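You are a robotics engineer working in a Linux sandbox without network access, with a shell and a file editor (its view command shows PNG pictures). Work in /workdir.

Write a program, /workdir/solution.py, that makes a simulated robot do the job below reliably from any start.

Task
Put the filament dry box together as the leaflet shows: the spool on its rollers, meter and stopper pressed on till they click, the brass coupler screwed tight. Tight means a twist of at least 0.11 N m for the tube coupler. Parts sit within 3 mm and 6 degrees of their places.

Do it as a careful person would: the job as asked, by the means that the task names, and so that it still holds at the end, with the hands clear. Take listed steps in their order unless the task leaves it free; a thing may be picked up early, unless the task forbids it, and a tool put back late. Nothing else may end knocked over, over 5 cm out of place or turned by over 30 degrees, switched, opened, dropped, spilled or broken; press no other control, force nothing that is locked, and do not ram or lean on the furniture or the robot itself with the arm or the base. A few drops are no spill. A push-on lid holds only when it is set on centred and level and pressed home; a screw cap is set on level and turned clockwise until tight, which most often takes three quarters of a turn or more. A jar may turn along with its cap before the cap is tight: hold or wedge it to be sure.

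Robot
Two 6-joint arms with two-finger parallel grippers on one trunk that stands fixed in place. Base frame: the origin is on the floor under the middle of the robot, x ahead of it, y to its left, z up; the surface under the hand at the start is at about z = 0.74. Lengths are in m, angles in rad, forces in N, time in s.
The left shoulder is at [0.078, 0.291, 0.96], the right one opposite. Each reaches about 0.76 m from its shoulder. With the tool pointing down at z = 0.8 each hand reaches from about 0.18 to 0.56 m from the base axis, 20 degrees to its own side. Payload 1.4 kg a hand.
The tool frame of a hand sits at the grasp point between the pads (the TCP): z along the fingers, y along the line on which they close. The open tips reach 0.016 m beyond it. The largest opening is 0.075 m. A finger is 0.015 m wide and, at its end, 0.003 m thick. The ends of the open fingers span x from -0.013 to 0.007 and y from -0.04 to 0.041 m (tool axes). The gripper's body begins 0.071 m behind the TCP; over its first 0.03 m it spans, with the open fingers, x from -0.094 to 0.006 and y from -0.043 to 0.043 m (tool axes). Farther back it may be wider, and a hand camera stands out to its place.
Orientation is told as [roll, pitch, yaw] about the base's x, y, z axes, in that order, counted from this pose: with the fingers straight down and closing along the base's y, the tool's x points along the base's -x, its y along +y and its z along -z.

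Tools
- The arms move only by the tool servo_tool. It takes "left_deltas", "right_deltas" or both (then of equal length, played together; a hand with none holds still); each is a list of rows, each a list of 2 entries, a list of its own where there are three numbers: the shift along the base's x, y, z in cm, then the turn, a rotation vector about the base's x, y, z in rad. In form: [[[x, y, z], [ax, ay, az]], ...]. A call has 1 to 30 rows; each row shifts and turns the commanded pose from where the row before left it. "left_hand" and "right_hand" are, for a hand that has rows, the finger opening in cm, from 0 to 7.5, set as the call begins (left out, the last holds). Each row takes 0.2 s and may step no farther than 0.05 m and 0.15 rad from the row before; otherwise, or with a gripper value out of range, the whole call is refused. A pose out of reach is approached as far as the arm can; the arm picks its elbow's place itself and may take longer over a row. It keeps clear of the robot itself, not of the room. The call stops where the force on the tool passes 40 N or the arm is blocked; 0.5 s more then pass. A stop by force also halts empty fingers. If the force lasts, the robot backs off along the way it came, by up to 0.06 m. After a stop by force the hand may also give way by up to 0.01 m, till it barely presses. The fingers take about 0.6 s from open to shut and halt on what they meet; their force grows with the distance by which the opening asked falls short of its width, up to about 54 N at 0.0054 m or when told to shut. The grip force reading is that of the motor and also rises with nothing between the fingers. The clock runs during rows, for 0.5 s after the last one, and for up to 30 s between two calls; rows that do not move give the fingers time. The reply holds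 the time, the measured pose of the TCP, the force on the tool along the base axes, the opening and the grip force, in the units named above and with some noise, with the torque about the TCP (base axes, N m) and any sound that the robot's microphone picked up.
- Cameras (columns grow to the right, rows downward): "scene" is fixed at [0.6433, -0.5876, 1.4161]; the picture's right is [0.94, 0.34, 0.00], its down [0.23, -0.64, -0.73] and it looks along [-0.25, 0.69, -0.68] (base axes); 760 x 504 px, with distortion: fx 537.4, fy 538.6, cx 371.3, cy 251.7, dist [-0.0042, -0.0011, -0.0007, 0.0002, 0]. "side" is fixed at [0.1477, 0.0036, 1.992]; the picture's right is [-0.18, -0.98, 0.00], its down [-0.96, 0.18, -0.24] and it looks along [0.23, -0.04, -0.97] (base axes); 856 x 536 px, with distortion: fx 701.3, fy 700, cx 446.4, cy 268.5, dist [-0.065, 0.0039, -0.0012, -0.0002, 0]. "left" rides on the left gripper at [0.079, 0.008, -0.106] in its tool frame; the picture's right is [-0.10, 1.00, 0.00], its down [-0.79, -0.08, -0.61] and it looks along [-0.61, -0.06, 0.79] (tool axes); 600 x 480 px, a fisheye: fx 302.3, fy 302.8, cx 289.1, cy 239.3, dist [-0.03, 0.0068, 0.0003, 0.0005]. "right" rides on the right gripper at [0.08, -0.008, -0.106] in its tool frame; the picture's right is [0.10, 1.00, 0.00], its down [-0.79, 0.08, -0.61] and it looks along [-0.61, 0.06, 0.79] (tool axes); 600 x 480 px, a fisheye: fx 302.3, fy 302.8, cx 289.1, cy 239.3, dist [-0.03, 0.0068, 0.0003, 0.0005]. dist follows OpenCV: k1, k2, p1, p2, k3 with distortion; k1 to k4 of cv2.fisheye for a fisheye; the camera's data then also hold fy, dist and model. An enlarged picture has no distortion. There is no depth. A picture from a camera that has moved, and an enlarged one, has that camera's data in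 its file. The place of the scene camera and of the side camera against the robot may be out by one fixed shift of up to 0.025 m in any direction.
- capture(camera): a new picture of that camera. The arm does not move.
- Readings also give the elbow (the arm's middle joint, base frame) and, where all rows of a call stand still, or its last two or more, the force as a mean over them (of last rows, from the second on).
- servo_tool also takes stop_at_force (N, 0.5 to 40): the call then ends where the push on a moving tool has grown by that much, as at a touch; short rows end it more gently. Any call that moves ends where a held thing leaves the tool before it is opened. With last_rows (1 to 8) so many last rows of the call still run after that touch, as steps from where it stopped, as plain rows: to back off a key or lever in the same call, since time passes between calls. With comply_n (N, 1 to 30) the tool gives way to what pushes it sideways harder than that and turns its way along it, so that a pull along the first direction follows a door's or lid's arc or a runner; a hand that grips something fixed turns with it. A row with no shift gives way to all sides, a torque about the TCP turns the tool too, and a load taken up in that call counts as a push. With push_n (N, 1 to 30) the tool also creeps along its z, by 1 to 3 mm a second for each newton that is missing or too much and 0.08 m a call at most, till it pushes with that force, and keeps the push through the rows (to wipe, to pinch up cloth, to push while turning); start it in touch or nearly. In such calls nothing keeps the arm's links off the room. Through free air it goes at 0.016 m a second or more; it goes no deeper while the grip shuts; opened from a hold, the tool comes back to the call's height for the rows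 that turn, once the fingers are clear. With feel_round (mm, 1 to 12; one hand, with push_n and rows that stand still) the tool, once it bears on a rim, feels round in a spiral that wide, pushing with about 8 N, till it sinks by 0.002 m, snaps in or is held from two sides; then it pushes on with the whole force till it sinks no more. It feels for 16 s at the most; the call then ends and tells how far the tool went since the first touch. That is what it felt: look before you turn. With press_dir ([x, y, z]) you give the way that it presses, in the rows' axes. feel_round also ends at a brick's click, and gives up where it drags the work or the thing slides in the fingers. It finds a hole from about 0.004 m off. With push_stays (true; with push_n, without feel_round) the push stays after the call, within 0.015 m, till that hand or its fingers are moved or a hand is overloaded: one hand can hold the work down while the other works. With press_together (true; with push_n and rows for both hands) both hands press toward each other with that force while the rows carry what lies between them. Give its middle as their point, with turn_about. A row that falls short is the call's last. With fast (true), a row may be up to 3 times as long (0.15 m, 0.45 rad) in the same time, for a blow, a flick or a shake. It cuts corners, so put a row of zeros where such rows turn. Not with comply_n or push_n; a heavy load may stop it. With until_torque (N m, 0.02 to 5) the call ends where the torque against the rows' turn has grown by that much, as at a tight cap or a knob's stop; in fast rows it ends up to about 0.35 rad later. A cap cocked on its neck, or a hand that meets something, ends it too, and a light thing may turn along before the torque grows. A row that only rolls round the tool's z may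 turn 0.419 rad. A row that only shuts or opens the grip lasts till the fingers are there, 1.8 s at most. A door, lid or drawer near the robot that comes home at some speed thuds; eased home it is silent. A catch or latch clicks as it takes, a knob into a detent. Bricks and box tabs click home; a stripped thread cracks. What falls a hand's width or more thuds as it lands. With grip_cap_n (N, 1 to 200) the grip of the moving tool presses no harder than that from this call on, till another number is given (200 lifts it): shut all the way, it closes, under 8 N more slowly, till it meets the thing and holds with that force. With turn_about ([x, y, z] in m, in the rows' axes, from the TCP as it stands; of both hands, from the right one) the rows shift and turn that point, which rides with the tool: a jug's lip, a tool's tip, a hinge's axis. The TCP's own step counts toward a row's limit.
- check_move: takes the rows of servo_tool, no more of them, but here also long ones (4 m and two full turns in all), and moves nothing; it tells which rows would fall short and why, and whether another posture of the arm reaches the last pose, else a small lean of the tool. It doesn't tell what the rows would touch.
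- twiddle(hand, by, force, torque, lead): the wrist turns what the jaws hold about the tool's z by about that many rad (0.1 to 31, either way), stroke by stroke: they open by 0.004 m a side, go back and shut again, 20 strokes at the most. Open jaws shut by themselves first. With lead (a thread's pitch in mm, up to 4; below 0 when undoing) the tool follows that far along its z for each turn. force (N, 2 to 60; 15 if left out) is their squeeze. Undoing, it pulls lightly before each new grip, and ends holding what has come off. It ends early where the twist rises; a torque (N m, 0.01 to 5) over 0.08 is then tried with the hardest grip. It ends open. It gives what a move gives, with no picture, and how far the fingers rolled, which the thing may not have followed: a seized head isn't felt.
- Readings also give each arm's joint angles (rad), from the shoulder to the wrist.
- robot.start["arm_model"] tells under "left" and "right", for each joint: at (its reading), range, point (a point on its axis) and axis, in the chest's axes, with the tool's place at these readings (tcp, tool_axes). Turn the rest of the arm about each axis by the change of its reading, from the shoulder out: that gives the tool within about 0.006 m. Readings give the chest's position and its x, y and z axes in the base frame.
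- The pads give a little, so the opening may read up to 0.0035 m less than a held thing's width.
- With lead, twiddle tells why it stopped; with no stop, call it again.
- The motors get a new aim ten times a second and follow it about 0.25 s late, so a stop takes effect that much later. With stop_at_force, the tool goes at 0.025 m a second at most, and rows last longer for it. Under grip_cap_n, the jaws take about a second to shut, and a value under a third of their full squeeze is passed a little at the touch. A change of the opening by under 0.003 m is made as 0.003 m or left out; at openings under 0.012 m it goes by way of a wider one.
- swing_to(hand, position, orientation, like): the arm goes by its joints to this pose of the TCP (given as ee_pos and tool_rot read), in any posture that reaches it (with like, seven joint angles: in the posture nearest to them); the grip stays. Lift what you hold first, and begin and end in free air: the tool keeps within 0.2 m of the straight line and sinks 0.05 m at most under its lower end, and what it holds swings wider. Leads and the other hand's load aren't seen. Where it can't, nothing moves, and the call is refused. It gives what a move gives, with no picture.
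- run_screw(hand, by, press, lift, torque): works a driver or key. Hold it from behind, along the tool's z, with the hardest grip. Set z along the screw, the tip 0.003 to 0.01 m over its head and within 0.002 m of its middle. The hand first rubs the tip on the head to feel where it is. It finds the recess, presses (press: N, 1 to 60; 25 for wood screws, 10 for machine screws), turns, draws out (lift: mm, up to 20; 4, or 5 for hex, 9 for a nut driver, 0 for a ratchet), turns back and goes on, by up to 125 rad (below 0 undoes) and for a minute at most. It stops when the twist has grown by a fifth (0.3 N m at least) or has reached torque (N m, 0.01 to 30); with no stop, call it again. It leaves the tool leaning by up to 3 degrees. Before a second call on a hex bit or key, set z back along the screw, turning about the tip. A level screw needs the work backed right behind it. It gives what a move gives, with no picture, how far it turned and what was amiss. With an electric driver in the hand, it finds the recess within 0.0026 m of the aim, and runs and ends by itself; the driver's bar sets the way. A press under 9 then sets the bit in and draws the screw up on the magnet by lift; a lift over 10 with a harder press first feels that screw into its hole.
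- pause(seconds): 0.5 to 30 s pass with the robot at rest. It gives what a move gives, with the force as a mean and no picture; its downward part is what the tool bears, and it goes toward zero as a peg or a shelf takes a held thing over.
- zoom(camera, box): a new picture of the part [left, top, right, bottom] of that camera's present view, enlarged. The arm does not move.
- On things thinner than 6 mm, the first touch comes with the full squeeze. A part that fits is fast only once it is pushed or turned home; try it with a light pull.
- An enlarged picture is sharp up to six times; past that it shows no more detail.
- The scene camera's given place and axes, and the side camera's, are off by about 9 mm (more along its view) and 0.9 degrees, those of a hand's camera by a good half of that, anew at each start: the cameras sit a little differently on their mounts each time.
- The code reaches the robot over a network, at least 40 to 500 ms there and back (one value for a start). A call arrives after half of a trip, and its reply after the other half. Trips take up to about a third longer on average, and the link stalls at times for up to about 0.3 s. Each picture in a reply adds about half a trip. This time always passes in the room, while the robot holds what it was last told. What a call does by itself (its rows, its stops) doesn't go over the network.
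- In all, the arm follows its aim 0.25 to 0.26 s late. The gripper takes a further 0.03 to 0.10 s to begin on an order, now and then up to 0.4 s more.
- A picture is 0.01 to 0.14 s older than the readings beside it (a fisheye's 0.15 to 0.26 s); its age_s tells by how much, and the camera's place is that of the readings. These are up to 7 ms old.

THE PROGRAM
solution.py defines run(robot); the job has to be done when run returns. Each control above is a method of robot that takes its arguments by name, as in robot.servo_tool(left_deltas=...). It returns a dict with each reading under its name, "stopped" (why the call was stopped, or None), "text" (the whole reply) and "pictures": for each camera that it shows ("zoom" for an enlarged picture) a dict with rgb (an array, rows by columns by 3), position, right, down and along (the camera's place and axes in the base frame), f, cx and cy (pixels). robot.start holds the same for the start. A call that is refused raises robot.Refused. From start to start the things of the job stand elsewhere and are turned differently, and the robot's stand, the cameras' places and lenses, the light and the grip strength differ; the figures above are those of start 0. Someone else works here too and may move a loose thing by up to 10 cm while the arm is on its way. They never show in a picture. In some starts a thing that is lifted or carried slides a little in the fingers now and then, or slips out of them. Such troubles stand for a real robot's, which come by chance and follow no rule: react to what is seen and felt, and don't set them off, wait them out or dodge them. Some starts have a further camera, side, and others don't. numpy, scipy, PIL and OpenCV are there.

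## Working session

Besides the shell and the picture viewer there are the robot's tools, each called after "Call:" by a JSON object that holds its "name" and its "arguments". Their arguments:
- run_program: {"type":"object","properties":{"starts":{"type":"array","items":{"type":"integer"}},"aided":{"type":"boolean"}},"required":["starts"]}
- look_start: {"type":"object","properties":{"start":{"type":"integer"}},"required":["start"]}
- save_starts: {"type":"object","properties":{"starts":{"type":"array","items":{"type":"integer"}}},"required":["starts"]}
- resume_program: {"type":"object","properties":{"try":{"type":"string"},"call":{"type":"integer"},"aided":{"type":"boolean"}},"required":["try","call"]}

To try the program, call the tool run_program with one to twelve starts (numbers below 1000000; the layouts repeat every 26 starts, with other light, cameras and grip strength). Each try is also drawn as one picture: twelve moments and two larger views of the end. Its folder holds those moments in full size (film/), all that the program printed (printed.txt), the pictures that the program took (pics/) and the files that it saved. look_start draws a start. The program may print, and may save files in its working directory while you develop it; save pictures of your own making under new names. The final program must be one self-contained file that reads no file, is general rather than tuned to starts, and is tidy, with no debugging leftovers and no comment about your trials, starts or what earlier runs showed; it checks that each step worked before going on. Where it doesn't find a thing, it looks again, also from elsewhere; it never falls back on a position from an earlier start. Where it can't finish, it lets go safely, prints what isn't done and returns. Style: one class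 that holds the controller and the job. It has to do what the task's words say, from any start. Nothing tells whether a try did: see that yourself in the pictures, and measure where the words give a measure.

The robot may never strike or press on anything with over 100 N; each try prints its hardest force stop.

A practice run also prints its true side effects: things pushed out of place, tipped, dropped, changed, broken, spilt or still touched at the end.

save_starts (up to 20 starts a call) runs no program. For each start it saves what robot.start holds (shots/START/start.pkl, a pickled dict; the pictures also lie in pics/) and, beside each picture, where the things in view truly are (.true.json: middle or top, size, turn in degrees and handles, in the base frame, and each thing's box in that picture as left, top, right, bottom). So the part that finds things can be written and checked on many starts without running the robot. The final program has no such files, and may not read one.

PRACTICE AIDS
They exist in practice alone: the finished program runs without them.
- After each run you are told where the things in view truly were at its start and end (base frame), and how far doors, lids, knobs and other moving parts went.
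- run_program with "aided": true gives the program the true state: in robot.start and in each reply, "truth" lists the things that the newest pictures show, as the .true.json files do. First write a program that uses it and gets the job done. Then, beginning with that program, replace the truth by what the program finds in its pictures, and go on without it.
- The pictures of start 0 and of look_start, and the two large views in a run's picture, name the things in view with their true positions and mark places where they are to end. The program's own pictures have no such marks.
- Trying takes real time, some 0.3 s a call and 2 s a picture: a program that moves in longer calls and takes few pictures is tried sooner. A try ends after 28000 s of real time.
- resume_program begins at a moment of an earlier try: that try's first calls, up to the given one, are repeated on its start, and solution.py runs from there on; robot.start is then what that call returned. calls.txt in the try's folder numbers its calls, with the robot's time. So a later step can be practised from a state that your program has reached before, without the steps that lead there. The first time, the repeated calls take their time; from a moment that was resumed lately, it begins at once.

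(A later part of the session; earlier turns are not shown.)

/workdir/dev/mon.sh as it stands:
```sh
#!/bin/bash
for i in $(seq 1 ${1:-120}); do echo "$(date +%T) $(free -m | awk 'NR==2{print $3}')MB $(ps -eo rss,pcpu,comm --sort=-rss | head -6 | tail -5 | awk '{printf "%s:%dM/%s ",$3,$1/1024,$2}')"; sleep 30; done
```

```bash
cd /workdir; pkill -f mon.sh; sed -n '1~6p' tmp/mon.txt | head -30; for s in 5 6 7 10; do echo == $s; grep -E "TAKE|PLACED|Trying|Giving|FIND|found|MOVED|!!|Not done|put together|CPU|Trace|INSPECT" runs/026_start$s/log.txt | cut -c1-200; done; cp runs/026_start10/state_survey.pkl states/10.pkl
```

```text
03:28:54 341MB python3.13:28M/0.5 process_api:12M/0.2 bash:4M/0.0 mon.sh:4M/0.0 ps:3M/0.0 
03:31:55 1734MB python3.13:472M/33.5 python3.13:373M/29.7 python3.13:356M/29.3 python3.13:290M/32.8 python3.13:28M/0.5 
03:34:55 1206MB python3.13:293M/19.1 python3.13:258M/21.0 python3.13:238M/17.9 python3.13:227M/21.1 python3.13:28M/0.5 
03:37:55 1211MB python3.13:295M/15.0 python3.13:260M/18.8 python3.13:240M/17.0 python3.13:229M/16.6 python3.13:28M/0.5 
03:40:55 1212MB python3.13:297M/13.9 python3.13:262M/18.9 python3.13:242M/16.3 python3.13:231M/17.0 python3.13:28M/0.5 
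03:43:55 1216MB python3.13:299M/14.8 python3.13:264M/16.5 python3.13:243M/17.3 python3.13:233M/15.4 python3.13:28M/0.5 
03:46:55 1222MB python3.13:300M/13.8 python3.13:267M/15.0 python3.13:245M/17.7 python3.13:235M/13.6 python3.13:28M/0.5 
03:49:55 1232MB python3.13:303M/12.4 python3.13:269M/13.5 python3.13:247M/16.1 python3.13:237M/12.3 python3.13:28M/0.5 
03:52:56 1257MB python3.13:304M/11.2 python3.13:272M/12.6 python3.13:249M/14.8 python3.13:239M/11.3 python3.13:28M/0.5 
03:55:56 1269MB python3.13:305M/10.1 python3.13:274M/12.5 python3.13:250M/13.2 python3.13:240M/10.3 python3.13:28M/0.5 
03:58:56 1283MB python3.13:306M/9.3 python3.13:276M/11.8 python3.13:251M/12.1 python3.13:242M/9.5 python3.13:28M/0.6 
04:01:56 1011MB python3.13:277M/11.3 python3.13:252M/11.0 python3.13:243M/8.8 python3.13:28M/0.6 python3.13:16M/0.3 
04:04:56 572MB python3.13:253M/10.2 python3.13:28M/0.6 python3.13:16M/0.2 process_api:13M/0.3 bash:4M/0.0 
04:07:56 568MB python3.13:254M/9.9 python3.13:28M/0.6 python3.13:16M/0.2 process_api:13M/0.3 bash:4M/0.0 
04:10:56 719MB python3.13:384M/10.6 python3.13:28M/0.6 python3.13:16M/0.2 process_api:13M/0.3 bash:4M/0.0 
04:13:57 735MB python3.13:423M/11.5 python3.13:28M/0.6 python3.13:16M/0.2 process_api:13M/0.3 bash:4M/0.0 
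== 5
[43 98s] TAKE roller 1 right cost 0.33 width 16 tilt 3 to base
[95 191s] PLACED roller 1 [([-35.7, 0.4, 22.5], -180.0, 56), ([-173.2, -228.0, 13.5], -100.0, 4)]
[95 191s] TAKE roller 2 right cost 0.81 width 16 tilt 16 to base
[136 248s] PLACED roller 2 [([-36.7, 0.6, 22.5], -180.0, 56), ([35.9, 0.5, 22.5], -1.0, 11)]
[136 248s] TAKE cartridge 1 left cost 0.05 width 22 tilt 9 to base
[197 338s] PLACED cartridge 1 [([-77.5, -0.2, 37.5], -179.0, 0), ([40.1, -134.1, 29.5], 90.0, 0)]
[197 338s] TAKE cartridge 2 left cost 1.68 width 50 tilt 40 to base
[234 391s] PLACED cartridge 2 [([-77.3, 0.8, 37.5], -179.0, 0), ([77.7, 1.2, 37.5], -181.0, 0)]
[234 391s] INSPECT ['roller 1', 'roller 2', 'cartridge 1', 'cartridge 2']
[240 397s] TAKE spool right cost 0.18 width 44 tilt 5 to base
[270 457s] PLACED spool [([0.2, 1.0, 79.5], -180.0, 37)]
[270 457s] INSPECT ['cartridge 1', 'cartridge 2', 'spool']
[278 476s] TAKE hood left cost 0.70 width 44 tilt 33 to base
[345 578s] PLACED hood [([1.0, -0.2, 91.5], -179.0, 0)]
[345 578s] TAKE stopper left cost 0.21 width 17 tilt 0 to hood
Trying again: the hood doesn't take the stopper.
[525 777s] FIND hood [454.6  38.3 751.7]
[533 792s]   found [443.9  33.8 837.1] z-axis [-0.05, 0.01, 1.0] [([0.46, 0.034, 0.837], 0)]
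[533 792s] INSPECT ['hood']
[536 799s] TAKE stopper left cost 0.21 width 17 tilt 1 to hood
[578 851s]   !! ['heard: snap']
[583 857s] PLACED stopper [([-44.8, 20.9, 159.5], -27.0, 0)]
[583 857s] TAKE meter left cost 0.72 width 41 tilt 30 to hood
[625 914s]   !! ['heard: snap']
[630 921s] PLACED meter [([63.2, -0.1, 159.5], -179.0, 0)]
[630 921s] TAKE coupler left cost 0.47 width 22 tilt 11 to hood
Trying again: the hood doesn't take the coupler.
[823 1153s] FIND hood [455.5  38.1 753. ]
[831 1170s]   found [452.9  34.  832.6] z-axis [0.04, 0.03, 1.0] [([0.461, 0.034, 0.837], 0)]
[831 1170s] INSPECT ['hood']
[839 1192s] TAKE coupler left cost 0.67 width 22 tilt 29 to hood
Trying again: the left arm doesn't reach there.
[914 1307s] TAKE coupler left cost 0.66 width 22 tilt 29 to hood
Trying again: the left arm doesn't reach there.
[982 1403s] TAKE coupler left cost 0.66 width 22 tilt 29 to hood
Trying again: the left arm doesn't reach there.
Trying again: the left arm doesn't reach there.
Trying again: the left arm doesn't reach there.
Trying again: the left arm doesn't reach there.
Trying again: the left arm doesn't reach there.
Trying again: the left arm doesn't reach there.
Trying again: the left arm doesn't reach there.
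Giving up: the coupler could not be fitted.
[1047 1490s]   MOVED coupler to [538.  80. 908.] from [[533.0, 68.0, 916.0]]
Not done: coupler.
CPU 227.548807434
== 6
[41 104s] TAKE meter right cost 0.82 width 41 tilt 19 to board
[59 169s] TAKE roller 1 right cost 0.06 width 16 tilt 2 to base
[89 215s] PLACED roller 1 [([256.0, -112.0, 12.5], 227.0, 34), ([36.0, -1.0, 22.5], 0.0, 11)]
[89 215s] TAKE roller 2 right cost 0.73 width 16 tilt 10 to base
[131 274s] PLACED roller 2 [([-35.0, 0.0, 22.5], 180.0, 22), ([36.0, -1.0, 22.5], 0.0, 11)]
[131 274s] TAKE cartridge 1 right cost 0.00 width 22 tilt 2 to base
[175 334s] PLACED cartridge 1 [([55.0, -159.0, 29.5], 135.0, 0), ([79.0, -1.0, 37.5], 0.0, 0)]
[175 334s] TAKE cartridge 2 right cost 0.60 width 50 tilt 19 to base
[325 522s] PLACED cartridge 2 [([-78.0, -0.4, 37.5], 1.0, 0), ([78.0, 0.4, 37.5], 1.0, 0)]
[325 522s] INSPECT ['roller 1', 'roller 2', 'cartridge 1', 'cartridge 2']
[331 528s] TAKE spool right cost 4.82 width 48 tilt 10 to board
[350 580s] TAKE spool right cost 0.00 width 44 tilt 1 to base
[397 662s] PLACED spool [([-0.1, 3.0, 79.5], 180.0, 37)]
[397 662s] INSPECT ['cartridge 1', 'cartridge 2', 'spool']
[403 674s] TAKE hood right cost 0.53 width 44 tilt 29 to base
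[445 748s] PLACED hood [([1.0, 1.0, 91.5], 180.0, 0)]
[445 748s] TAKE stopper right cost 0.44 width 17 tilt 21 to hood
[484 812s]   !! ['heard: snap']
[489 819s] PLACED stopper [([-45.4, 22.2, 159.5], 269.0, 0)]
[489 819s] TAKE meter right cost 0.45 width 41 tilt 19 to hood
[573 932s] TAKE meter right cost 0.01 width 41 tilt 4 to hood
[588 956s]   !! ['heard: snap']
[593 963s] PLACED meter [([63.0, 1.0, 159.5], 183.0, 0)]
[593 963s] TAKE coupler right cost 0.42 width 22 tilt 12 to hood
[630 1026s] TAKE coupler right cost 3.54 width 22 tilt 18 to hood
[646 1072s] TAKE coupler right cost 3.46 width 22 tilt 20 to hood
[664 1122s] TAKE coupler right cost 3.48 width 22 tilt 30 to hood
[682 1170s] TAKE coupler right cost 3.48 width 22 tilt 30 to hood
[698 1216s] TAKE coupler right cost 3.36 width 22 tilt 20 to hood
[715 1266s] TAKE coupler right cost 3.43 width 22 tilt 21 to hood
[734 1320s] TAKE coupler right cost 3.67 width 22 tilt 31 to hood
[746 1357s]   !! ['stopped in row 9 (right hand): the torque grew by the amount asked.']
[748 1360s]   !! ['stopped in row 5 (right hand): the torque grew by the amount asked.']
[750 1363s]   !! ['stopped in row 4 (right hand): the torque grew by the amount asked.']
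[755 1369s] PLACED coupler [([-75.8, -14.3, 160.5], 207.0, 0)]
[755 1369s] INSPECT ['hood', 'stopper', 'meter', 'coupler']
The dry box is put together.
CPU 169.646765646
== 7
[39 109s] TAKE coupler left cost 1.01 width 22 tilt 22 to board
[60 180s] TAKE roller 1 right cost 0.82 width 16 tilt 19 to base
[91 233s] PLACED roller 1 [([36.1, 1.7, 22.5], 181.0, 11), ([189.9, -149.7, 12.5], -10.0, 12)]
[91 233s] TAKE roller 2 left cost 0.66 width 16 tilt 23 to base
[131 298s] PLACED roller 2 [([36.0, 0.7, 22.5], 181.0, 11), ([-36.0, 0.3, 22.5], 0.0, 11)]
[131 298s] TAKE cartridge 1 right cost 0.38 width 22 tilt 20 to base
[166 362s] PLACED cartridge 1 [([77.1, 2.3, 37.5], 180.0, 0), ([105.5, -102.7, 29.5], -65.0, 0)]
[166 362s] TAKE cartridge 2 left cost 0.36 width 22 tilt 20 to base
[202 428s] PLACED cartridge 2 [([77.1, 1.3, 37.5], 180.0, 0), ([-78.1, -0.3, 37.5], 0.0, 0)]
[202 428s] INSPECT ['roller 1', 'roller 2', 'cartridge 1', 'cartridge 2']
[209 438s] TAKE spool right cost 5.01 width 48 tilt 4 to board
[229 498s] TAKE spool left cost 0.24 width 44 tilt 1 to base
[281 588s] PLACED spool [([0.0, 1.0, 79.5], 180.0, 20)]
[281 588s] INSPECT ['cartridge 1', 'cartridge 2', 'spool']
[292 621s] TAKE hood left cost 3.06 width 44 tilt 11 to board
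[315 670s] TAKE hood left cost 2.96 width 44 tilt 1 to board
[335 708s] TAKE hood left cost 2.96 width 44 tilt 1 to board
[354 745s] TAKE hood left cost 2.96 width 44 tilt 1 to board
[372 781s] TAKE hood left cost 2.96 width 44 tilt 1 to board
[390 816s] TAKE hood left cost 0.96 width 44 tilt 40 to base
[440 895s] PLACED hood [([0.0, 0.0, 91.5], 0.0, 0)]
[440 895s] TAKE stopper right cost 1.85 width 17 tilt 20 to hood
[495 989s]   !! ['heard: snap']
[500 996s] PLACED stopper [([45.9, -21.4, 159.5], 251.0, 0)]
[500 996s] TAKE meter left cost 0.84 width 41 tilt 9 to hood
[563 1091s]   !! ['heard: snap']
[568 1097s] PLACED meter [([-62.1, 0.2, 159.5], 0.0, 0)]
[568 1097s] TAKE coupler right cost 0.78 width 22 tilt 29 to hood
[599 1163s] TAKE coupler right cost 5.32 width 22 tilt 40 to hood
[615 1203s] TAKE coupler right cost 5.31 width 22 tilt 40 to hood
[625 1238s]   !! ['stopped in row 26 (right hand): the torque grew by the amount asked.']
[632 1257s] TAKE coupler right cost 5.19 width 22 tilt 50 to hood
[650 1307s] TAKE coupler right cost 5.12 width 22 tilt 40 to hood
[668 1356s] TAKE coupler right cost 5.30 width 22 tilt 40 to hood
[686 1403s] TAKE coupler right cost 5.12 width 22 tilt 40 to hood
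[704 1445s] TAKE coupler right cost 5.22 width 22 tilt 40 to hood
[723 1492s] TAKE coupler right cost 5.16 width 22 tilt 40 to hood
[741 1541s] TAKE coupler right cost 5.18 width 22 tilt 50 to hood
[754 1575s]   !! ['stopped in row 21 (right hand): the torque grew by the amount asked.']
[756 1586s]   !! ['stopped in row 27 (right hand): the torque grew by the amount asked.']
[758 1597s]   MOVED base to [499.  52. 760.] from [[489.0, 47.0, 760.0]]
[758 1597s]   MOVED roller to [492.  16. 768.] from [[490.0, 10.0, 768.0], [490.0, 83.0, 768.0]]
[758 1597s]   MOVED roller to [508.  87. 768.] from [[490.0, 10.0, 768.0], [490.0, 83.0, 768.0]]
[758 1597s]   MOVED cartridge to [482. -24. 783.] from [[489.0, -30.0, 783.0], [490.0, 125.0, 783.0]]
[758 1597s]   MOVED cartridge to [517. 128. 783.] from [[489.0, -30.0, 783.0], [490.0, 125.0, 783.0]]
[758 1597s]   MOVED spool to [500.  52. 825.] from [[490.0, 47.0, 825.0]]
[758 1597s]   MOVED hood to [499.  51. 837.] from [[489.0, 46.0, 837.0]]
[758 1597s]   MOVED meter to [514. 112. 905.] from [[490.0, 108.0, 905.0]]
[758 1597s]   MOVED stopper to [467.  12. 905.] from [[466.0, 1.0, 905.0]]
[759 1601s]   MOVED base to [536.  43. 760.] from [[499.0, 52.0, 760.0]]
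[759 1601s]   MOVED roller to [509.  19. 768.] from [[492.0, 16.0, 768.0], [508.0, 87.0, 768.0]]
[759 1601s]   MOVED roller to [565.  66. 768.] from [[492.0, 16.0, 768.0], [508.0, 87.0, 768.0]]
[759 1601s]   MOVED cartridge to [478.  -8. 783.] from [[482.0, -24.0, 783.0], [517.0, 128.0, 783.0]]
[759 1601s]   MOVED cartridge to [597.  93. 783.] from [[482.0, -24.0, 783.0], [517.0, 128.0, 783.0]]
[759 1601s]   MOVED spool to [537.  42. 825.] from [[500.0, 52.0, 825.0]]
[759 1601s]   MOVED hood to [536.  43. 838.] from [[499.0, 51.0, 837.0]]
[759 1601s]   MOVED meter to [584.  82. 906.] from [[514.0, 112.0, 905.0]]
[759 1601s]   MOVED stopper to [487.  30. 905.] from [[467.0, 12.0, 905.0]]
[761 1604s]   !! ['right hand out of reach, approached as far as the arm can: row 1 (row 1: joint 4 at its end (1 is at the shoulder); short by 0.0 m and 0.052 rad)']
Trying again: the right arm was stopped (out of reach).
[764 1608s] TAKE coupler left cost 6.79 width 22 tilt 36 to hood
[780 1655s]   MOVED base to [562.  12. 760.] from [[537.0, 44.0, 760.0]]
[780 1655s]   MOVED roller to [525.  11. 768.] from [[509.0, 21.0, 768.0], [566.0, 66.0, 768.0]]
[780 1655s]   MOVED roller to [598.  10. 768.] from [[509.0, 21.0, 768.0], [566.0, 66.0, 768.0]]
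[780 1655s]   MOVED cartridge to [484.  11. 783.] from [[476.0, -4.0, 783.0], [599.0, 92.0, 783.0]]
[780 1655s]   MOVED cartridge to [640.  10. 783.] from [[476.0, -4.0, 783.0], [599.0, 92.0, 783.0]]
[780 1655s]   MOVED spool to [562.  10. 825.] from [[538.0, 43.0, 825.0]]
[780 1655s]   MOVED hood to [562.  10. 838.] from [[537.0, 44.0, 837.0]]
[780 1655s]   MOVED meter to [624.   7. 906.] from [[586.0, 82.0, 905.0]]
[780 1655s]   MOVED stopper to [516.  31. 906.] from [[487.0, 34.0, 905.0]]
[780 1655s]   MOVED leaflet to [759. 140. 873.] from [[743.0, 139.0, 873.0]]
[784 1661s] TAKE coupler right cost 1.39 width 22 tilt 29 to hood
[797 1692s]   MOVED base to [544.   4. 760.] from [[562.0, 12.0, 760.0]]
[797 1692s]   MOVED roller to [507.   4. 768.] from [[525.0, 11.0, 768.0], [598.0, 10.0, 768.0]]
[797 1692s]   MOVED roller to [580.   2. 768.] from [[525.0, 11.0, 768.0], [598.0, 10.0, 768.0]]
[797 1692s]   MOVED cartridge to [466.   5. 783.] from [[484.0, 11.0, 783.0], [640.0, 10.0, 783.0]]
[797 1692s]   MOVED cartridge to [622.   2. 783.] from [[484.0, 11.0, 783.0], [640.0, 10.0, 783.0]]
[797 1692s]   MOVED spool to [544.   3. 825.] from [[562.0, 10.0, 825.0]]
[797 1692s]   MOVED hood to [552.   7. 849.] from [[561.0, 12.0, 837.0]]
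[797 1692s]   MOVED meter to [620.   9. 910.] from [[623.0, 12.0, 905.0]]
[797 1692s]   MOVED stopper to [513.  33. 920.] from [[516.0, 35.0, 905.0]]
[799 1696s]   MOVED base to [551.  -3. 760.] from [[544.0, 4.0, 760.0]]
[799 1696s]   MOVED roller to [515.  -6. 768.] from [[507.0, 4.0, 768.0], [580.0, 2.0, 768.0]]
[799 1696s]   MOVED roller to [588.  -1. 768.] from [[507.0, 4.0, 768.0], [580.0, 2.0, 768.0]]
[799 1696s]   MOVED cartridge to [474.  -9. 783.] from [[466.0, 5.0, 783.0], [622.0, 2.0, 783.0]]
[799 1696s]   MOVED cartridge to [630.   2. 783.] from [[466.0, 5.0, 783.0], [622.0, 2.0, 783.0]]
[799 1696s]   MOVED spool to [551.  -4. 825.] from [[544.0, 3.0, 825.0]]
[799 1696s]   MOVED hood to [557.  -3. 844.] from [[552.0, 7.0, 849.0]]
[799 1696s]   MOVED meter to [623.   1. 907.] from [[620.0, 9.0, 910.0]]
[799 1696s]   MOVED stopper to [514.  16. 914.] from [[513.0, 33.0, 920.0]]
Trying again: the right hand met something.
[801 1698s]   MOVED base to [541.  -8. 760.] from [[551.0, -3.0, 760.0]]
[801 1698s]   MOVED roller to [505. -11. 768.] from [[515.0, -6.0, 768.0], [588.0, -1.0, 768.0]]
[801 1698s]   MOVED roller to [577.  -6. 768.] from [[515.0, -6.0, 768.0], [588.0, -1.0, 768.0]]
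[801 1698s]   MOVED cartridge to [464. -14. 783.] from [[474.0, -9.0, 783.0], [630.0, 2.0, 783.0]]
[801 1698s]   MOVED cartridge to [620.  -3. 783.] from [[474.0, -9.0, 783.0], [630.0, 2.0, 783.0]]
[801 1698s]   MOVED spool to [541.  -9. 825.] from [[551.0, -4.0, 825.0]]
[801 1698s]   MOVED hood to [550.  -7. 850.] from [[557.0, -4.0, 844.0]]
[801 1698s]   MOVED stopper to [511.  14. 921.] from [[514.0, 16.0, 914.0]]
[803 1703s]   MOVED base to [475.  -7. 760.] from [[541.0, -8.0, 760.0]]
[803 1703s]   MOVED roller to [439.  -7. 768.] from [[505.0, -11.0, 768.0], [577.0, -6.0, 768.0]]
[803 1703s]   MOVED roller to [511. -10. 768.] from [[505.0, -11.0, 768.0], [577.0, -6.0, 768.0]]
[803 1703s]   MOVED cartridge to [397.  -3. 783.] from [[464.0, -14.0, 783.0], [620.0, -3.0, 783.0]]
< truncated lines 208-256 >
...stopper to [374. 106. 843.] from [[505.0, 18.0, 936.0]]
[834 1774s]   MOVED spool to [513. 127. 782.] from [[472.0, 27.0, 820.0]]
[834 1774s]   MOVED hood to [445. 141. 807.] from [[458.0, 96.0, 835.0]]
[834 1774s]   MOVED meter to [429. 230. 796.] from [[447.0, 187.0, 826.0]]
[834 1774s]   MOVED stopper to [361. 143. 794.] from [[374.0, 106.0, 843.0]]
[834 1774s]   !! ['stopped in row 12 (right hand): the held thing left the tool.']
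Trying again: the coupler slipped out of the fingers.
[834 1774s] FIND hood [494.8  50.4 753.3]
Trying again: the hood was not found.
[882 1927s] FIND hood [494.8  50.4 753.3]
Trying again: the hood was not found.
[928 2084s] FIND hood [494.8  50.4 753.3]
[955 2185s]   !! ['left hand out of reach, approached as far as the arm can: row 1 (row 1: joint 4 at its end (1 is at the shoulder); short by 0.011 m and 0.017 rad)']
Trying again: the left arm was stopped (out of reach).
[958 2188s] FIND hood [494.8  50.4 753.3]
Trying again: the hood was not found.
Giving up: the coupler could not be fitted.
Not done: coupler.
CPU 333.925137331
== 10
[41 116s] TAKE roller 1 right cost 0.62 width 16 tilt 10 to base
[73 197s] PLACED roller 1 [([-225.6, 197.2, 7.5], -129.0, 12), ([36.2, -1.3, 22.5], 0.0, 11)]
[73 197s] TAKE roller 2 right cost 0.30 width 16 tilt 17 to base
[121 273s] PLACED roller 2 [([-35.8, -0.1, 22.5], 0.0, 11), ([36.2, -1.3, 22.5], 0.0, 11)]
[121 273s] TAKE cartridge 1 left cost 0.18 width 22 tilt 14 to base
[185 376s] PLACED cartridge 1 [([77.5, 0.3, 37.5], 0.0, 0), ([23.9, 211.4, 29.5], -145.0, 0)]
[185 376s] TAKE cartridge 2 right cost 0.25 width 22 tilt 21 to base
[227 457s] PLACED cartridge 2 [([77.5, 0.3, 37.5], 1.0, 0), ([-78.0, -1.1, 37.5], -180.0, 0)]
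[227 457s] INSPECT ['roller 1', 'roller 2', 'cartridge 1', 'cartridge 2']
[233 462s] TAKE spool right cost 0.24 width 44 tilt 5 to base
[276 544s] PLACED spool [([0.5, 0.9, 79.5], 0.0, 10)]
[276 544s] INSPECT ['cartridge 1', 'cartridge 2', 'spool']
[281 550s] TAKE hood right cost 1.41 width 44 tilt 40 to base
[324 627s] PLACED hood [([0.5, 0.9, 91.5], -180.0, 0)]
[324 627s] TAKE stopper left cost 4.81 width 17 tilt 6 to board
[345 673s] TAKE stopper right cost 1.74 width 17 tilt 50 to hood
[384 750s]   !! ['stops so far: 1', 'stopped in row 6 (right hand): the arm was blocked (hand on something outside).']
Trying again: the right arm was stopped (stopped in row 6 (right hand): the arm was blocked (hand on something outside); the commanded pose is now the measured one).
[388 755s] TAKE stopper right cost 0.23 width 17 tilt 19 to hood
[403 785s]   !! ['heard: snap', 'stops so far: 1']
[408 792s] PLACED stopper [([-45.7, 22.9, 159.5], -191.0, 0)]
[408 792s] TAKE meter right cost 0.50 width 41 tilt 18 to hood
[450 860s]   !! ['stops so far: 2', 'stopped in row 4 (right hand): the arm was blocked (hand on something outside).']
Trying again: the right arm was stopped (stopped in row 4 (right hand): the arm was blocked (hand on something outside); the commanded pose is now the measured one).
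[454 865s] TAKE meter right cost 0.58 width 41 tilt 21 to hood
[599 1042s]   !! ['stops so far: 3', 'stopped in row 4 (right hand): the arm was blocked (hand on something outside).']
Trying again: the right arm was stopped (stopped in row 4 (right hand): the arm was blocked (hand on something outside); the commanded pose is now the measured one).
[603 1047s] TAKE meter right cost 0.28 width 41 tilt 13 to hood
[619 1075s]   !! ['stops so far: 4', 'stopped in row 5 (right hand): the arm was blocked (hand on something outside).']
Trying again: the right arm was stopped (stopped in row 5 (right hand): the arm was blocked (hand on something outside); the commanded pose is now the measured one).
[623 1080s] TAKE meter right cost 0.34 width 41 tilt 20 to hood
[638 1107s]   !! ['heard: snap', 'stops so far: 4']
[643 1114s] PLACED meter [([61.0, 1.7, 159.5], -183.0, 0)]
[643 1114s] TAKE coupler right cost 1.13 width 22 tilt 19 to hood
[698 1191s] TAKE coupler right cost 4.64 width 22 tilt 41 to hood
[710 1213s]   !! ['stops so far: 4', 'stopped in row 4 (right hand): the torque grew by the amount asked.']
[716 1236s]   MOVED stopper to [ 495. -115.  905.] from [[492.0, -112.0, 910.0]]
[718 1237s] TAKE coupler right cost 4.75 width 22 tilt 40 to hood
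[736 1284s] TAKE coupler right cost 4.37 width 22 tilt 31 to hood
[753 1332s] TAKE coupler right cost 4.78 width 22 tilt 40 to hood
[770 1374s] TAKE coupler right cost 4.64 width 22 tilt 40 to hood
[787 1418s] TAKE coupler right cost 4.64 width 22 tilt 40 to hood
[805 1462s] TAKE coupler right cost 4.83 width 22 tilt 40 to hood
[820 1506s]   MOVED roller to [518. -93. 768.] from [[511.0, -96.0, 768.0], [475.0, -32.0, 768.0]]
[820 1506s]   MOVED cartridge to [ 542. -127.  783.] from [[452.0, 2.0, 783.0], [533.0, -131.0, 783.0]]
[822 1507s] TAKE coupler right cost 0.80 width 22 tilt 29 to hood
[834 1531s]   MOVED hood to [494. -63. 849.] from [[499.0, -63.0, 837.0]]
[834 1531s]   MOVED meter to [456. -11. 914.] from [[464.0, -11.0, 905.0]]
[834 1531s]   MOVED stopper to [ 497. -113.  917.] from [[506.0, -113.0, 905.0]]
[836 1533s]   MOVED meter to [450. -12. 912.] from [[456.0, -11.0, 914.0]]
Trying again: the right arm doesn't reach there.
[839 1538s]   MOVED hood to [491. -63. 857.] from [[491.0, -63.0, 848.0]]
[839 1538s]   MOVED meter to [450. -12. 921.] from [[450.0, -12.0, 912.0]]
[839 1538s]   MOVED stopper to [ 491. -114.  924.] from [[492.0, -114.0, 915.0]]
[841 1545s]   MOVED base to [432. -83. 760.] from [[499.0, -63.0, 760.0]]
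[841 1545s]   MOVED roller to [ 429. -120.  768.] from [[519.0, -93.0, 768.0], [479.0, -32.0, 768.0]]
[841 1545s]   MOVED roller to [435. -47. 768.] from [[519.0, -93.0, 768.0], [479.0, -32.0, 768.0]]
[841 1545s]   MOVED cartridge to [436.  -5. 783.] from [[455.0, 2.0, 783.0], [542.0, -127.0, 783.0]]
[841 1545s]   MOVED cartridge to [ 426. -161.  783.] from [[455.0, 2.0, 783.0], [542.0, -127.0, 783.0]]
[841 1545s]   MOVED spool to [425. -83. 827.] from [[498.0, -63.0, 825.0]]
[841 1545s]   MOVED hood to [410. -82. 846.] from [[491.0, -63.0, 857.0]]
[841 1545s]   MOVED meter to [398. -18. 911.] from [[450.0, -12.0, 921.0]]
[841 1545s]   MOVED stopper to [ 369. -125.  906.] from [[491.0, -114.0, 924.0]]
[841 1545s]   !! ['stops so far: 5, the hardest at 51 N', 'stopped in row 27 (right hand): the force on the tool passed its limit at 51 N (the readings are from after the stop).']
Trying again: the right arm was stopped (stopped in row 27 (right hand): the force on the tool passed its limit at 51 N (the readings are from after the stop); the commanded pose is now the measured o
[842 1547s]   MOVED base to [426. -95. 760.] from [[432.0, -83.0, 760.0]]
[842 1547s]   MOVED roller to [ 423. -131.  768.] from [[429.0, -120.0, 768.0], [435.0, -47.0, 768.0]]
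[842 1547s]   MOVED roller to [430. -58. 768.] from [[429.0, -120.0, 768.0], [435.0, -47.0, 768.0]]
[842 1547s]   MOVED cartridge to [432. -17. 783.] from [[436.0, -5.0, 783.0], [426.0, -161.0, 783.0]]
[842 1547s]   MOVED cartridge to [ 420. -172.  783.] from [[436.0, -5.0, 783.0], [426.0, -161.0, 783.0]]
[842 1547s]   MOVED spool to [419. -94. 827.] from [[425.0, -83.0, 827.0]]
[842 1547s]   MOVED hood to [401. -88. 853.] from [[410.0, -82.0, 846.0]]
[842 1547s]   MOVED meter to [392. -20. 914.] from [[398.0, -18.0, 911.0]]
[842 1547s]   MOVED stopper to [ 358. -125.  915.] from [[369.0, -125.0, 906.0]]
Trying again: the right hand met something.
[844 1551s]   MOVED base to [ 419. -106.  760.] from [[426.0, -95.0, 760.0]]
[844 1551s]   MOVED roller to [ 416. -142.  768.] from [[423.0, -131.0, 768.0], [430.0, -58.0, 768.0]]
[844 1551s]   MOVED roller to [423. -70. 768.] from [[423.0, -131.0, 768.0], [430.0, -58.0, 768.0]]
[844 1551s]   MOVED cartridge to [425. -28. 783.] from [[432.0, -17.0, 783.0], [419.0, -172.0, 784.0]]
[844 1551s]   MOVED cartridge to [ 412. -183.  783.] from [[432.0, -17.0, 783.0], [419.0, -172.0, 784.0]]
[844 1551s]   MOVED spool to [ 411. -106.  827.] from [[417.0, -94.0, 827.0]]
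[844 1551s]   MOVED hood to [391. -96. 862.] from [[400.0, -89.0, 850.0]]
[844 1551s]   MOVED meter to [382. -27. 921.] from [[391.0, -22.0, 913.0]]
[844 1551s]   MOVED stopper to [ 347. -131.  925.] from [[356.0, -127.0, 912.0]]
[845 1552s]   MOVED hood to [391. -96. 855.] from [[391.0, -96.0, 862.0]]
[845 1552s]   MOVED meter to [382. -27. 914.] from [[382.0, -27.0, 921.0]]
[845 1552s]   MOVED stopper to [ 346. -131.  917.] from [[347.0, -131.0, 925.0]]
Trying again: the right hand met something.
[846 1554s]   MOVED hood to [386. -99. 870.] from [[391.0, -96.0, 855.0]]
[846 1554s]   MOVED meter to [377. -28. 929.] from [[382.0, -27.0, 914.0]]
[846 1554s]   MOVED stopper to [ 341. -132.  933.] from [[346.0, -131.0, 917.0]]
[848 1561s]   MOVED base to [ 408. -103.  760.] from [[418.0, -109.0, 760.0]]
[848 1561s]   MOVED roller to [ 400. -139.  768.] from [[414.0, -145.0, 768.0], [421.0, -72.0, 768.0]]
[848 1561s]   MOVED roller to [414. -67. 768.] from [[414.0, -145.0, 768.0], [421.0, -72.0, 768.0]]
[848 1561s]   MOVED cartridge to [ 393. -179.  783.] from [[423.0, -30.0, 783.0], [411.0, -186.0, 783.0]]
[848 1561s]   MOVED spool to [ 400. -102.  827.] from [[408.0, -108.0, 828.0]]
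[848 1561s]   MOVED hood to [385. -98. 846.] from [[386.0, -99.0, 870.0]]
[848 1561s]   MOVED meter to [381. -34. 911.] from [[377.0, -28.0, 929.0]]
[848 1561s]   MOVED stopper to [ 338. -135.  905.] from [[341.0, -132.0, 933.0]]
[848 1561s]   !! ['stops so far: 6, the hardest at 51 N', 'stopped in row 26 (right hand): the force on the tool passed its limit at 44 N (the readings are from after the stop).']
Trying again: the right arm was stopped (stopped in row 26 (right hand): the force on the tool passed its limit at 44 N (the readings are from after the stop); the commanded pose is now the measured o
[849 1564s]   MOVED base to [ 402. -113.  760.] from [[408.0, -103.0, 760.0]]
[849 1564s]   MOVED roller to [ 394. -149.  768.] from [[400.0, -139.0, 768.0], [414.0, -67.0, 768.0]]
[849 1564s]   MOVED roller to [409. -77. 768.] from [[400.0, -139.0, 768.0], [414.0, -67.0, 768.0]]
[849 1564s]   MOVED cartridge to [417. -36. 783.] from [[422.0, -26.0, 783.0], [393.0, -179.0, 783.0]]
[849 1564s]   MOVED cartridge to [ 386. -189.  783.] from [[422.0, -26.0, 783.0], [393.0, -179.0, 783.0]]
[849 1564s]   MOVED spool to [ 394. -112.  827.] from [[400.0, -102.0, 827.0]]
[849 1564s]   MOVED hood to [ 377. -104.  854.] from [[385.0, -98.0, 846.0]]
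[849 1564s]   MOVED meter to [376. -36. 915.] from [[381.0, -34.0, 911.0]]
[849 1564s]   MOVED stopper to [ 330. -136.  916.] from [[338.0, -135.0, 905.0]]
[850 1565s]   MOVED hood to [ 374. -106.  849.] from [[377.0, -104.0, 854.0]]
[850 1565s]   MOVED meter to [367. -39. 912.] from [[376.0, -36.0, 915.0]]
[850 1565s]   MOVED stopper to [ 323. -140.  907.] from [[330.0, -136.0, 916.0]]
Trying again: the right hand met something.
[851 1567s]   MOVED hood to [ 367. -108.  867.] from [[374.0, -106.0, 849.0]]
[851 1567s]   MOVED meter to [362. -42. 930.] from [[367.0, -39.0, 912.0]]
[851 1567s]   MOVED stopper to [ 316. -142.  926.] from [[323.0, -140.0, 907.0]]
[853 1571s]   MOVED hood to [ 381. -109.  845.] from [[367.0, -108.0, 867.0]]
[853 1571s]   MOVED meter to [378. -46. 911.] from [[362.0, -42.0, 930.0]]
[853 1571s]   MOVED stopper to [ 336. -147.  906.] from [[316.0, -142.0, 926.0]]
[853 1571s]   !! ['stops so far: 7, the hardest at 51 N', 'stopped in row 11 (right hand): the force on the tool passed its limit at 43 N (the readings are from after the stop).']
Trying again: the right arm was stopped (stopped in row 11 (right hand): the force on the tool passed its limit at 43 N (the readings are from after the stop); the commanded pose is now the measured o
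[854 1573s]   MOVED base to [ 397. -123.  760.] from [[400.0, -114.0, 760.0]]
[854 1573s]   MOVED roller to [ 389. -159.  768.] from [[392.0, -150.0, 768.0], [407.0, -78.0, 768.0]]
[854 1573s]   MOVED roller to [403. -87. 768.] from [[392.0, -150.0, 768.0], [407.0, -78.0, 768.0]]
[854 1573s]   MOVED cartridge to [410. -46. 783.] from [[415.0, -37.0, 783.0], [385.0, -190.0, 783.0]]
[854 1573s]   MOVED cartridge to [ 382. -200.  783.] from [[415.0, -37.0, 783.0], [385.0, -190.0, 783.0]]
[854 1573s]   MOVED spool to [ 387. -122.  827.] from [[395.0, -113.0, 826.0]]
[854 1573s]   MOVED hood to [ 370. -114.  854.] from [[381.0, -109.0, 845.0]]
[854 1573s]   MOVED meter to [367. -45. 915.] from [[378.0, -46.0, 911.0]]
[854 1573s]   MOVED stopper to [ 322. -146.  915.] from [[336.0, -147.0, 906.0]]
[855 1574s]   MOVED stopper to [ 319. -148.  910.] from [[322.0, -146.0, 915.0]]
Trying again: the right hand met something.
Giving up: the coupler could not be fitted.
[856 1577s]   MOVED base to [ 388. -133.  760.] from [[397.0, -123.0, 760.0]]
[856 1577s]   MOVED roller to [ 380. -169.  768.] from [[389.0, -159.0, 768.0], [403.0, -87.0, 768.0]]
[856 1577s]   MOVED roller to [394. -97. 768.] from [[389.0, -159.0, 768.0], [403.0, -87.0, 768.0]]
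[856 1577s]   MOVED cartridge to [401. -56. 783.] from [[410.0, -46.0, 783.0], [381.0, -200.0, 784.0]]
[856 1577s]   MOVED cartridge to [ 373. -210.  783.] from [[410.0, -46.0, 783.0], [381.0, -200.0, 784.0]]
[856 1577s]   MOVED spool to [ 378. -131.  828.] from [[386.0, -121.0, 828.0]]
[856 1577s]   MOVED hood to [ 358. -120.  865.] from [[368.0, -115.0, 850.0]]
[856 1577s]   MOVED meter to [355. -50. 924.] from [[364.0, -48.0, 913.0]]
[856 1577s]   MOVED stopper to [ 309. -150.  927.] from [[319.0, -148.0, 910.0]]
[858 1580s]   MOVED base to [ 383. -124.  760.] from [[388.0, -133.0, 760.0]]
[858 1580s]   MOVED roller to [ 373. -159.  768.] from [[380.0, -169.0, 768.0], [394.0, -97.0, 768.0]]
[858 1580s]   MOVED roller to [391. -88. 768.] from [[380.0, -169.0, 768.0], [394.0, -97.0, 768.0]]
[858 1580s]   MOVED cartridge to [402. -47. 783.] from [[401.0, -56.0, 783.0], [373.0, -210.0, 783.0]]
[858 1580s]   MOVED cartridge to [ 365. -199.  783.] from [[401.0, -56.0, 783.0], [373.0, -210.0, 783.0]]
[858 1580s]   MOVED spool to [ 379. -122.  826.] from [[378.0, -131.0, 828.0]]
[858 1580s]   MOVED hood to [ 367. -118.  845.] from [[358.0, -120.0, 865.0]]
[858 1580s]   MOVED meter to [368. -55. 911.] from [[355.0, -50.0, 924.0]]
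[858 1580s]   MOVED stopper to [ 321. -154.  906.] from [[309.0, -150.0, 927.0]]
[858 1580s]   !! ['stops so far: 8, the hardest at 51 N', 'stopped in row 7 (right hand): the force on the tool passed its limit at 46 N (the readings are from after the stop).']
[862 1585s]   MOVED meter to [370. -56. 911.] from [[364.0, -54.0, 911.0]]
[863 1588s]   MOVED hood to [ 383. -123.  837.] from [[367.0, -119.0, 844.0]]
[863 1588s]   MOVED meter to [398. -63. 905.] from [[370.0, -56.0, 911.0]]
[863 1588s]   MOVED stopper to [ 350. -162.  905.] from [[322.0, -155.0, 906.0]]
[863 1588s]   MOVED coupler to [ 380. -201.  907.] from [[350.0, -193.0, 916.0]]
Not done: coupler.
CPU 175.006059879
```

```bash
cd /workdir && sed -n '/^\[741 /,/^\[784 /p' runs/026_start7/log.txt | grep -v MOVED | cut -c1-210; echo; sed -n '/^\[698 1191s\] TAKE/,/^\[822 /p' runs/026_start10/log.txt | grep -E "stroke|TAKE|rate|refit hood" | cut -c1-200
```

```text
[741 1541s]   refit hood sup 0.43 seen 0.04 moved [ 0.3 -0.5  0.1 -0.5 -0.  -0.6]
[741 1541s]   refit coupler sup 0.62 seen 0.61 moved [ -0.2   1.7  -0.1  -3.4  19.  -11. ]
[741 1541s]   rate coupler [2.3 1.5] 0.1deg True False 2.80
[741 1541s] TAKE coupler right cost 5.18 width 22 tilt 50 to hood
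[744 1550s]   refit coupler sup 0.63 seen 0.72 moved [  4.7  -5.8   0.7   8.2  -8.2 -14. ]
[746 1553s]   settle [ 1.  -0.8  8.5] -> [ 0.3  0.4  1.2 -6.7  0.9 -4.5] 1 steps
[748 1555s]   refit coupler sup 0.56 seen 0.61 moved [ 0.  -0.2 -0.8 -4.3  3.2  7.1]
[750 1558s]   settle [ -9.9  -1.6 -12.1] -> [-0.2 -0.4 -0.9 12.1 -4.3 -7.2] 2 steps
[753 1568s]   stroke 0.16 False 28 [  -1.4    0.3    1.1    5.    -1.1 -241.1] F [ 5.3  1.9 -0.6] T [-90. -80.  90.] [(-117.0, 0.907), (-88.0, 0.838)]
[754 1575s]   !! ['stopped in row 21 (right hand): the torque grew by the amount asked.']
[754 1575s]   stroke 0.08 True 44 [  -7.9    4.4   -0.4  -17.9   19.2 -847.1] F [ 0.2  0.8 -0.9] T [-150.  -90.  -70.] [(-165.0, 0.906), (-89.0, 0.838)]
[756 1586s]   !! ['stopped in row 27 (right hand): the torque grew by the amount asked.']
[756 1586s]   stroke 0.16 True 28 [  -3.3    1.6   -0.1   -7.5   14.9 -216.9] F [-0.4 -0.6  0.3] T [-50.  20.  80.] [(-177.0, 0.906), (-91.0, 0.837)]
[758 1597s]   stroke 0.16 False 28 [  -7.4    5.9   -0.5   -1.9   24.7 -233.5] F [-4.2 -3.9 -1.6] T [-40.  50. 400.] [(170.0, 0.906), (-104.0, 0.837)]
[759 1601s]   stroke 0.08 False 15 [  -7.7   10.3   -0.7    1.9   19.5 -642.6] F [-4.7 -4.9 -3.6] T [-80. 170. 360.] [(133.0, 0.906), (-140.0, 0.838)]
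[761 1604s]   !! ['right hand out of reach, approached as far as the arm can: row 1 (row 1: joint 4 at its end (1 is at the shoulder); short by 0.0 m and 0.052 rad)']
Trying again: the right arm was stopped (out of reach).
[764 1608s] TAKE coupler left cost 6.79 width 22 tilt 36 to hood
[769 1625s]   refit coupler sup 0.73 seen 0.62 moved [  4.9  -0.8   0.6 -59.  -45.4  47.2]
[771 1629s]   settle [-2.1 -2.  -2. ] -> [ -0.4   0.1   0.4   3.8 -10.7   0.5] 1 steps
[773 1631s]   refit coupler sup 0.58 seen 0.52 moved [ 0.3 -0.2 -0.6  0.9 -2.2  1.8]
[776 1635s]   settle [ 1.7 -2.6 -1.5] -> [  2.1  -1.6   2.7  -8.3 -19.    8.2] 3 steps
[779 1648s]   stroke 0.16 False 28 [   0.6    3.8    0.6    1.4   -4.8 -211.4] F [ 1.4 -2.3  0.4] T [ 20.   0. 340.] [(130.0, 0.906), (-143.0, 0.837)]
[780 1655s]   stroke 0.08 False 23 [   4.1   10.2   -0.2   17.1    8.4 -957.7] F [-6.   2.7 -1.4] T [-40.  70. 430.] [(92.0, 0.907), (179.0, 0.838)]
[784 1661s]   refit hood sup 0.01 seen 0.09 moved [-0.2  0.1 -0.2  0.4 -0.4 -0.5]

[698 1191s] TAKE coupler right cost 4.64 width 22 tilt 41 to hood
[710 1213s]   stroke 0.16 True 28 [ -0.2  -0.7   0.9   4.9  -4.3 -17.7] F [-1.7  0.6  0. ] T [  0. 120.  20.] [(152.0, 0.909), (-60.0, 0.838)]
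[712 1221s]   stroke 0.16 False 28 [  -0.9   -0.5    0.4  -28.3    4.7 -249.1] F [ 6.2  0.3 -1.7] T [ 20. -30.  80.] [(139.0, 0.911), (-60.0, 0.838)]
[714 1233s]   stroke 0.08 False 49 [   -4.     12.8     1.6    -1.4     2.  -2121. ] F [-6.2 -4.2 -4.6] T [10. 10. 70.] [(18.0, 0.914), (-60.0, 0.841)]
[718 1237s]   refit hood sup 0.33 seen 0.06 moved [ 0.   1.1 -0.7 -1.1  6.7  1.5]
[718 1237s]   rate coupler [3.2 4.4] 1.6deg True False 0.41
[718 1237s] TAKE coupler right cost 4.75 width 22 tilt 40 to hood
[731 1270s]   stroke 0.16 False 28 [  -1.5    0.8    1.6   -3.5   -2.6 -248.7] F [5.1 0.5 0.8] T [40. 50. 60.] [(4.0, 0.909), (-60.0, 0.837)]
[733 1282s]   stroke 0.08 False 49 [   -2.4    10.2    -1.5   -10.1    -0.7 -2129.1] F [-6.1 -4.4 -2.3] T [20. 50. 90.] [(-118.0, 0.909), (-60.0, 0.838)]
[736 1284s]   refit hood sup 0.24 seen 0.05 moved [-0.5  0.2  0.4  0.8 -3.   0.4]
[736 1284s]   rate coupler [4.5 3.5] 1.6deg True False 0.79
[736 1284s] TAKE coupler right cost 4.37 width 22 tilt 31 to hood
[748 1318s]   stroke 0.16 False 28 [  -1.7   -1.5    1.4   -6.9    0.4 -243.9] F [5.7 0.8 0.9] T [40.  0. 30.] [(-132.0, 0.908), (-60.0, 0.838)]
[750 1329s]   stroke 0.08 False 48 [   -2.6     7.2    -1.2    -5.      8.7 -2086.6] F [-5.9 -3.6 -2.8] T [20. 60. 70.] [(109.0, 0.908), (-60.0, 0.838)]
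[753 1332s]   refit hood sup 0.32 seen 0.05 moved [-0.2 -1.1  0.1  2.6  7.9 -4.1]
[753 1332s]   rate coupler [1.8 3.4] 0.9deg True False 1.16
[753 1332s] TAKE coupler right cost 4.78 width 22 tilt 40 to hood
[765 1360s]   stroke 0.16 False 28 [  -1.4    0.2    1.4   -3.3    0.6 -234.8] F [5.1 0.2 0.8] T [-10. -20.  90.] [(96.0, 0.908), (-60.0, 0.838)]
[767 1372s]   stroke 0.08 False 49 [   -3.2    14.5    -1.4   -10.7    20.9 -2115.7] F [-5.8 -3.3 -1.2] T [  0. 140. 100.] [(-25.0, 0.908), (-60.0, 0.838)]
[770 1374s]   refit hood sup 0.34 seen 0.05 moved [ 0.2  0.2  1.4 -0.5  0.4  3. ]
[770 1374s]   rate coupler [4.1 2.9] 0.8deg True False 1.54
[770 1374s] TAKE coupler right cost 4.64 width 22 tilt 40 to hood
[782 1404s]   stroke 0.16 False 28 [  -2.3    2.9    1.7    7.    -4.1 -234.4] F [4.5 0.6 0.8] T [-60.  20. 100.] [(-37.0, 0.908), (-60.0, 0.837)]
[784 1416s]   stroke 0.08 False 47 [   -1.1    11.7    -1.5   -11.9    17.8 -2041.9] F [-5.6 -3.9 -1.5] T [-30. 120.  40.] [(-154.0, 0.907), (-60.0, 0.838)]
[787 1418s]   refit hood sup 0.28 seen 0.05 moved [ 0.2  0.7 -0.1  0.8  1.3  3.4]
[787 1418s]   rate coupler [3.9 2.5] 0.8deg True False 1.90
[787 1418s] TAKE coupler right cost 4.64 width 22 tilt 40 to hood
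[800 1448s]   stroke 0.16 False 28 [  -2.6    3.1    1.4    0.1   -0.2 -232.6] F [3.4 0.1 0.7] T [ 10. -50.  30.] [(-168.0, 0.907), (-60.0, 0.838)]
[802 1460s]   stroke 0.08 False 47 [   -1.4    12.5    -1.3   -22.1    14.7 -2040.2] F [-6.4 -4.  -2.3] T [ 20. -30.  90.] [(76.0, 0.907), (-60.0, 0.838)]
[805 1462s]   refit hood sup 0.31 seen 0.05 moved [ 0.   1.5  0.6 -0.2  3.7  6.6]
[805 1462s]   rate coupler [3.  1.3] 1.4deg True False 2.27
[805 1462s] TAKE coupler right cost 4.83 width 22 tilt 40 to hood
[817 1492s]   stroke 0.16 False 28 [  -1.6    1.8    1.4    6.4   -3.5 -230.5] F [4.5 0.6 0.7] T [-50. -50.  90.] [(63.0, 0.907), (-60.0, 0.837)]
[819 1504s]   stroke 0.08 False 48 [    2.5     8.5    -1.    -12.4    27.3 -2082.6] F [-6.4 -3.9 -2.5] T [ 20. 130. -40.] [(-56.0, 0.907), (-59.0, 0.838)]
[822 1507s]   refit hood sup 0.14 seen 0.06 moved [ 0.  -0.6  1.1 -1.9  1.6  0.3]
```

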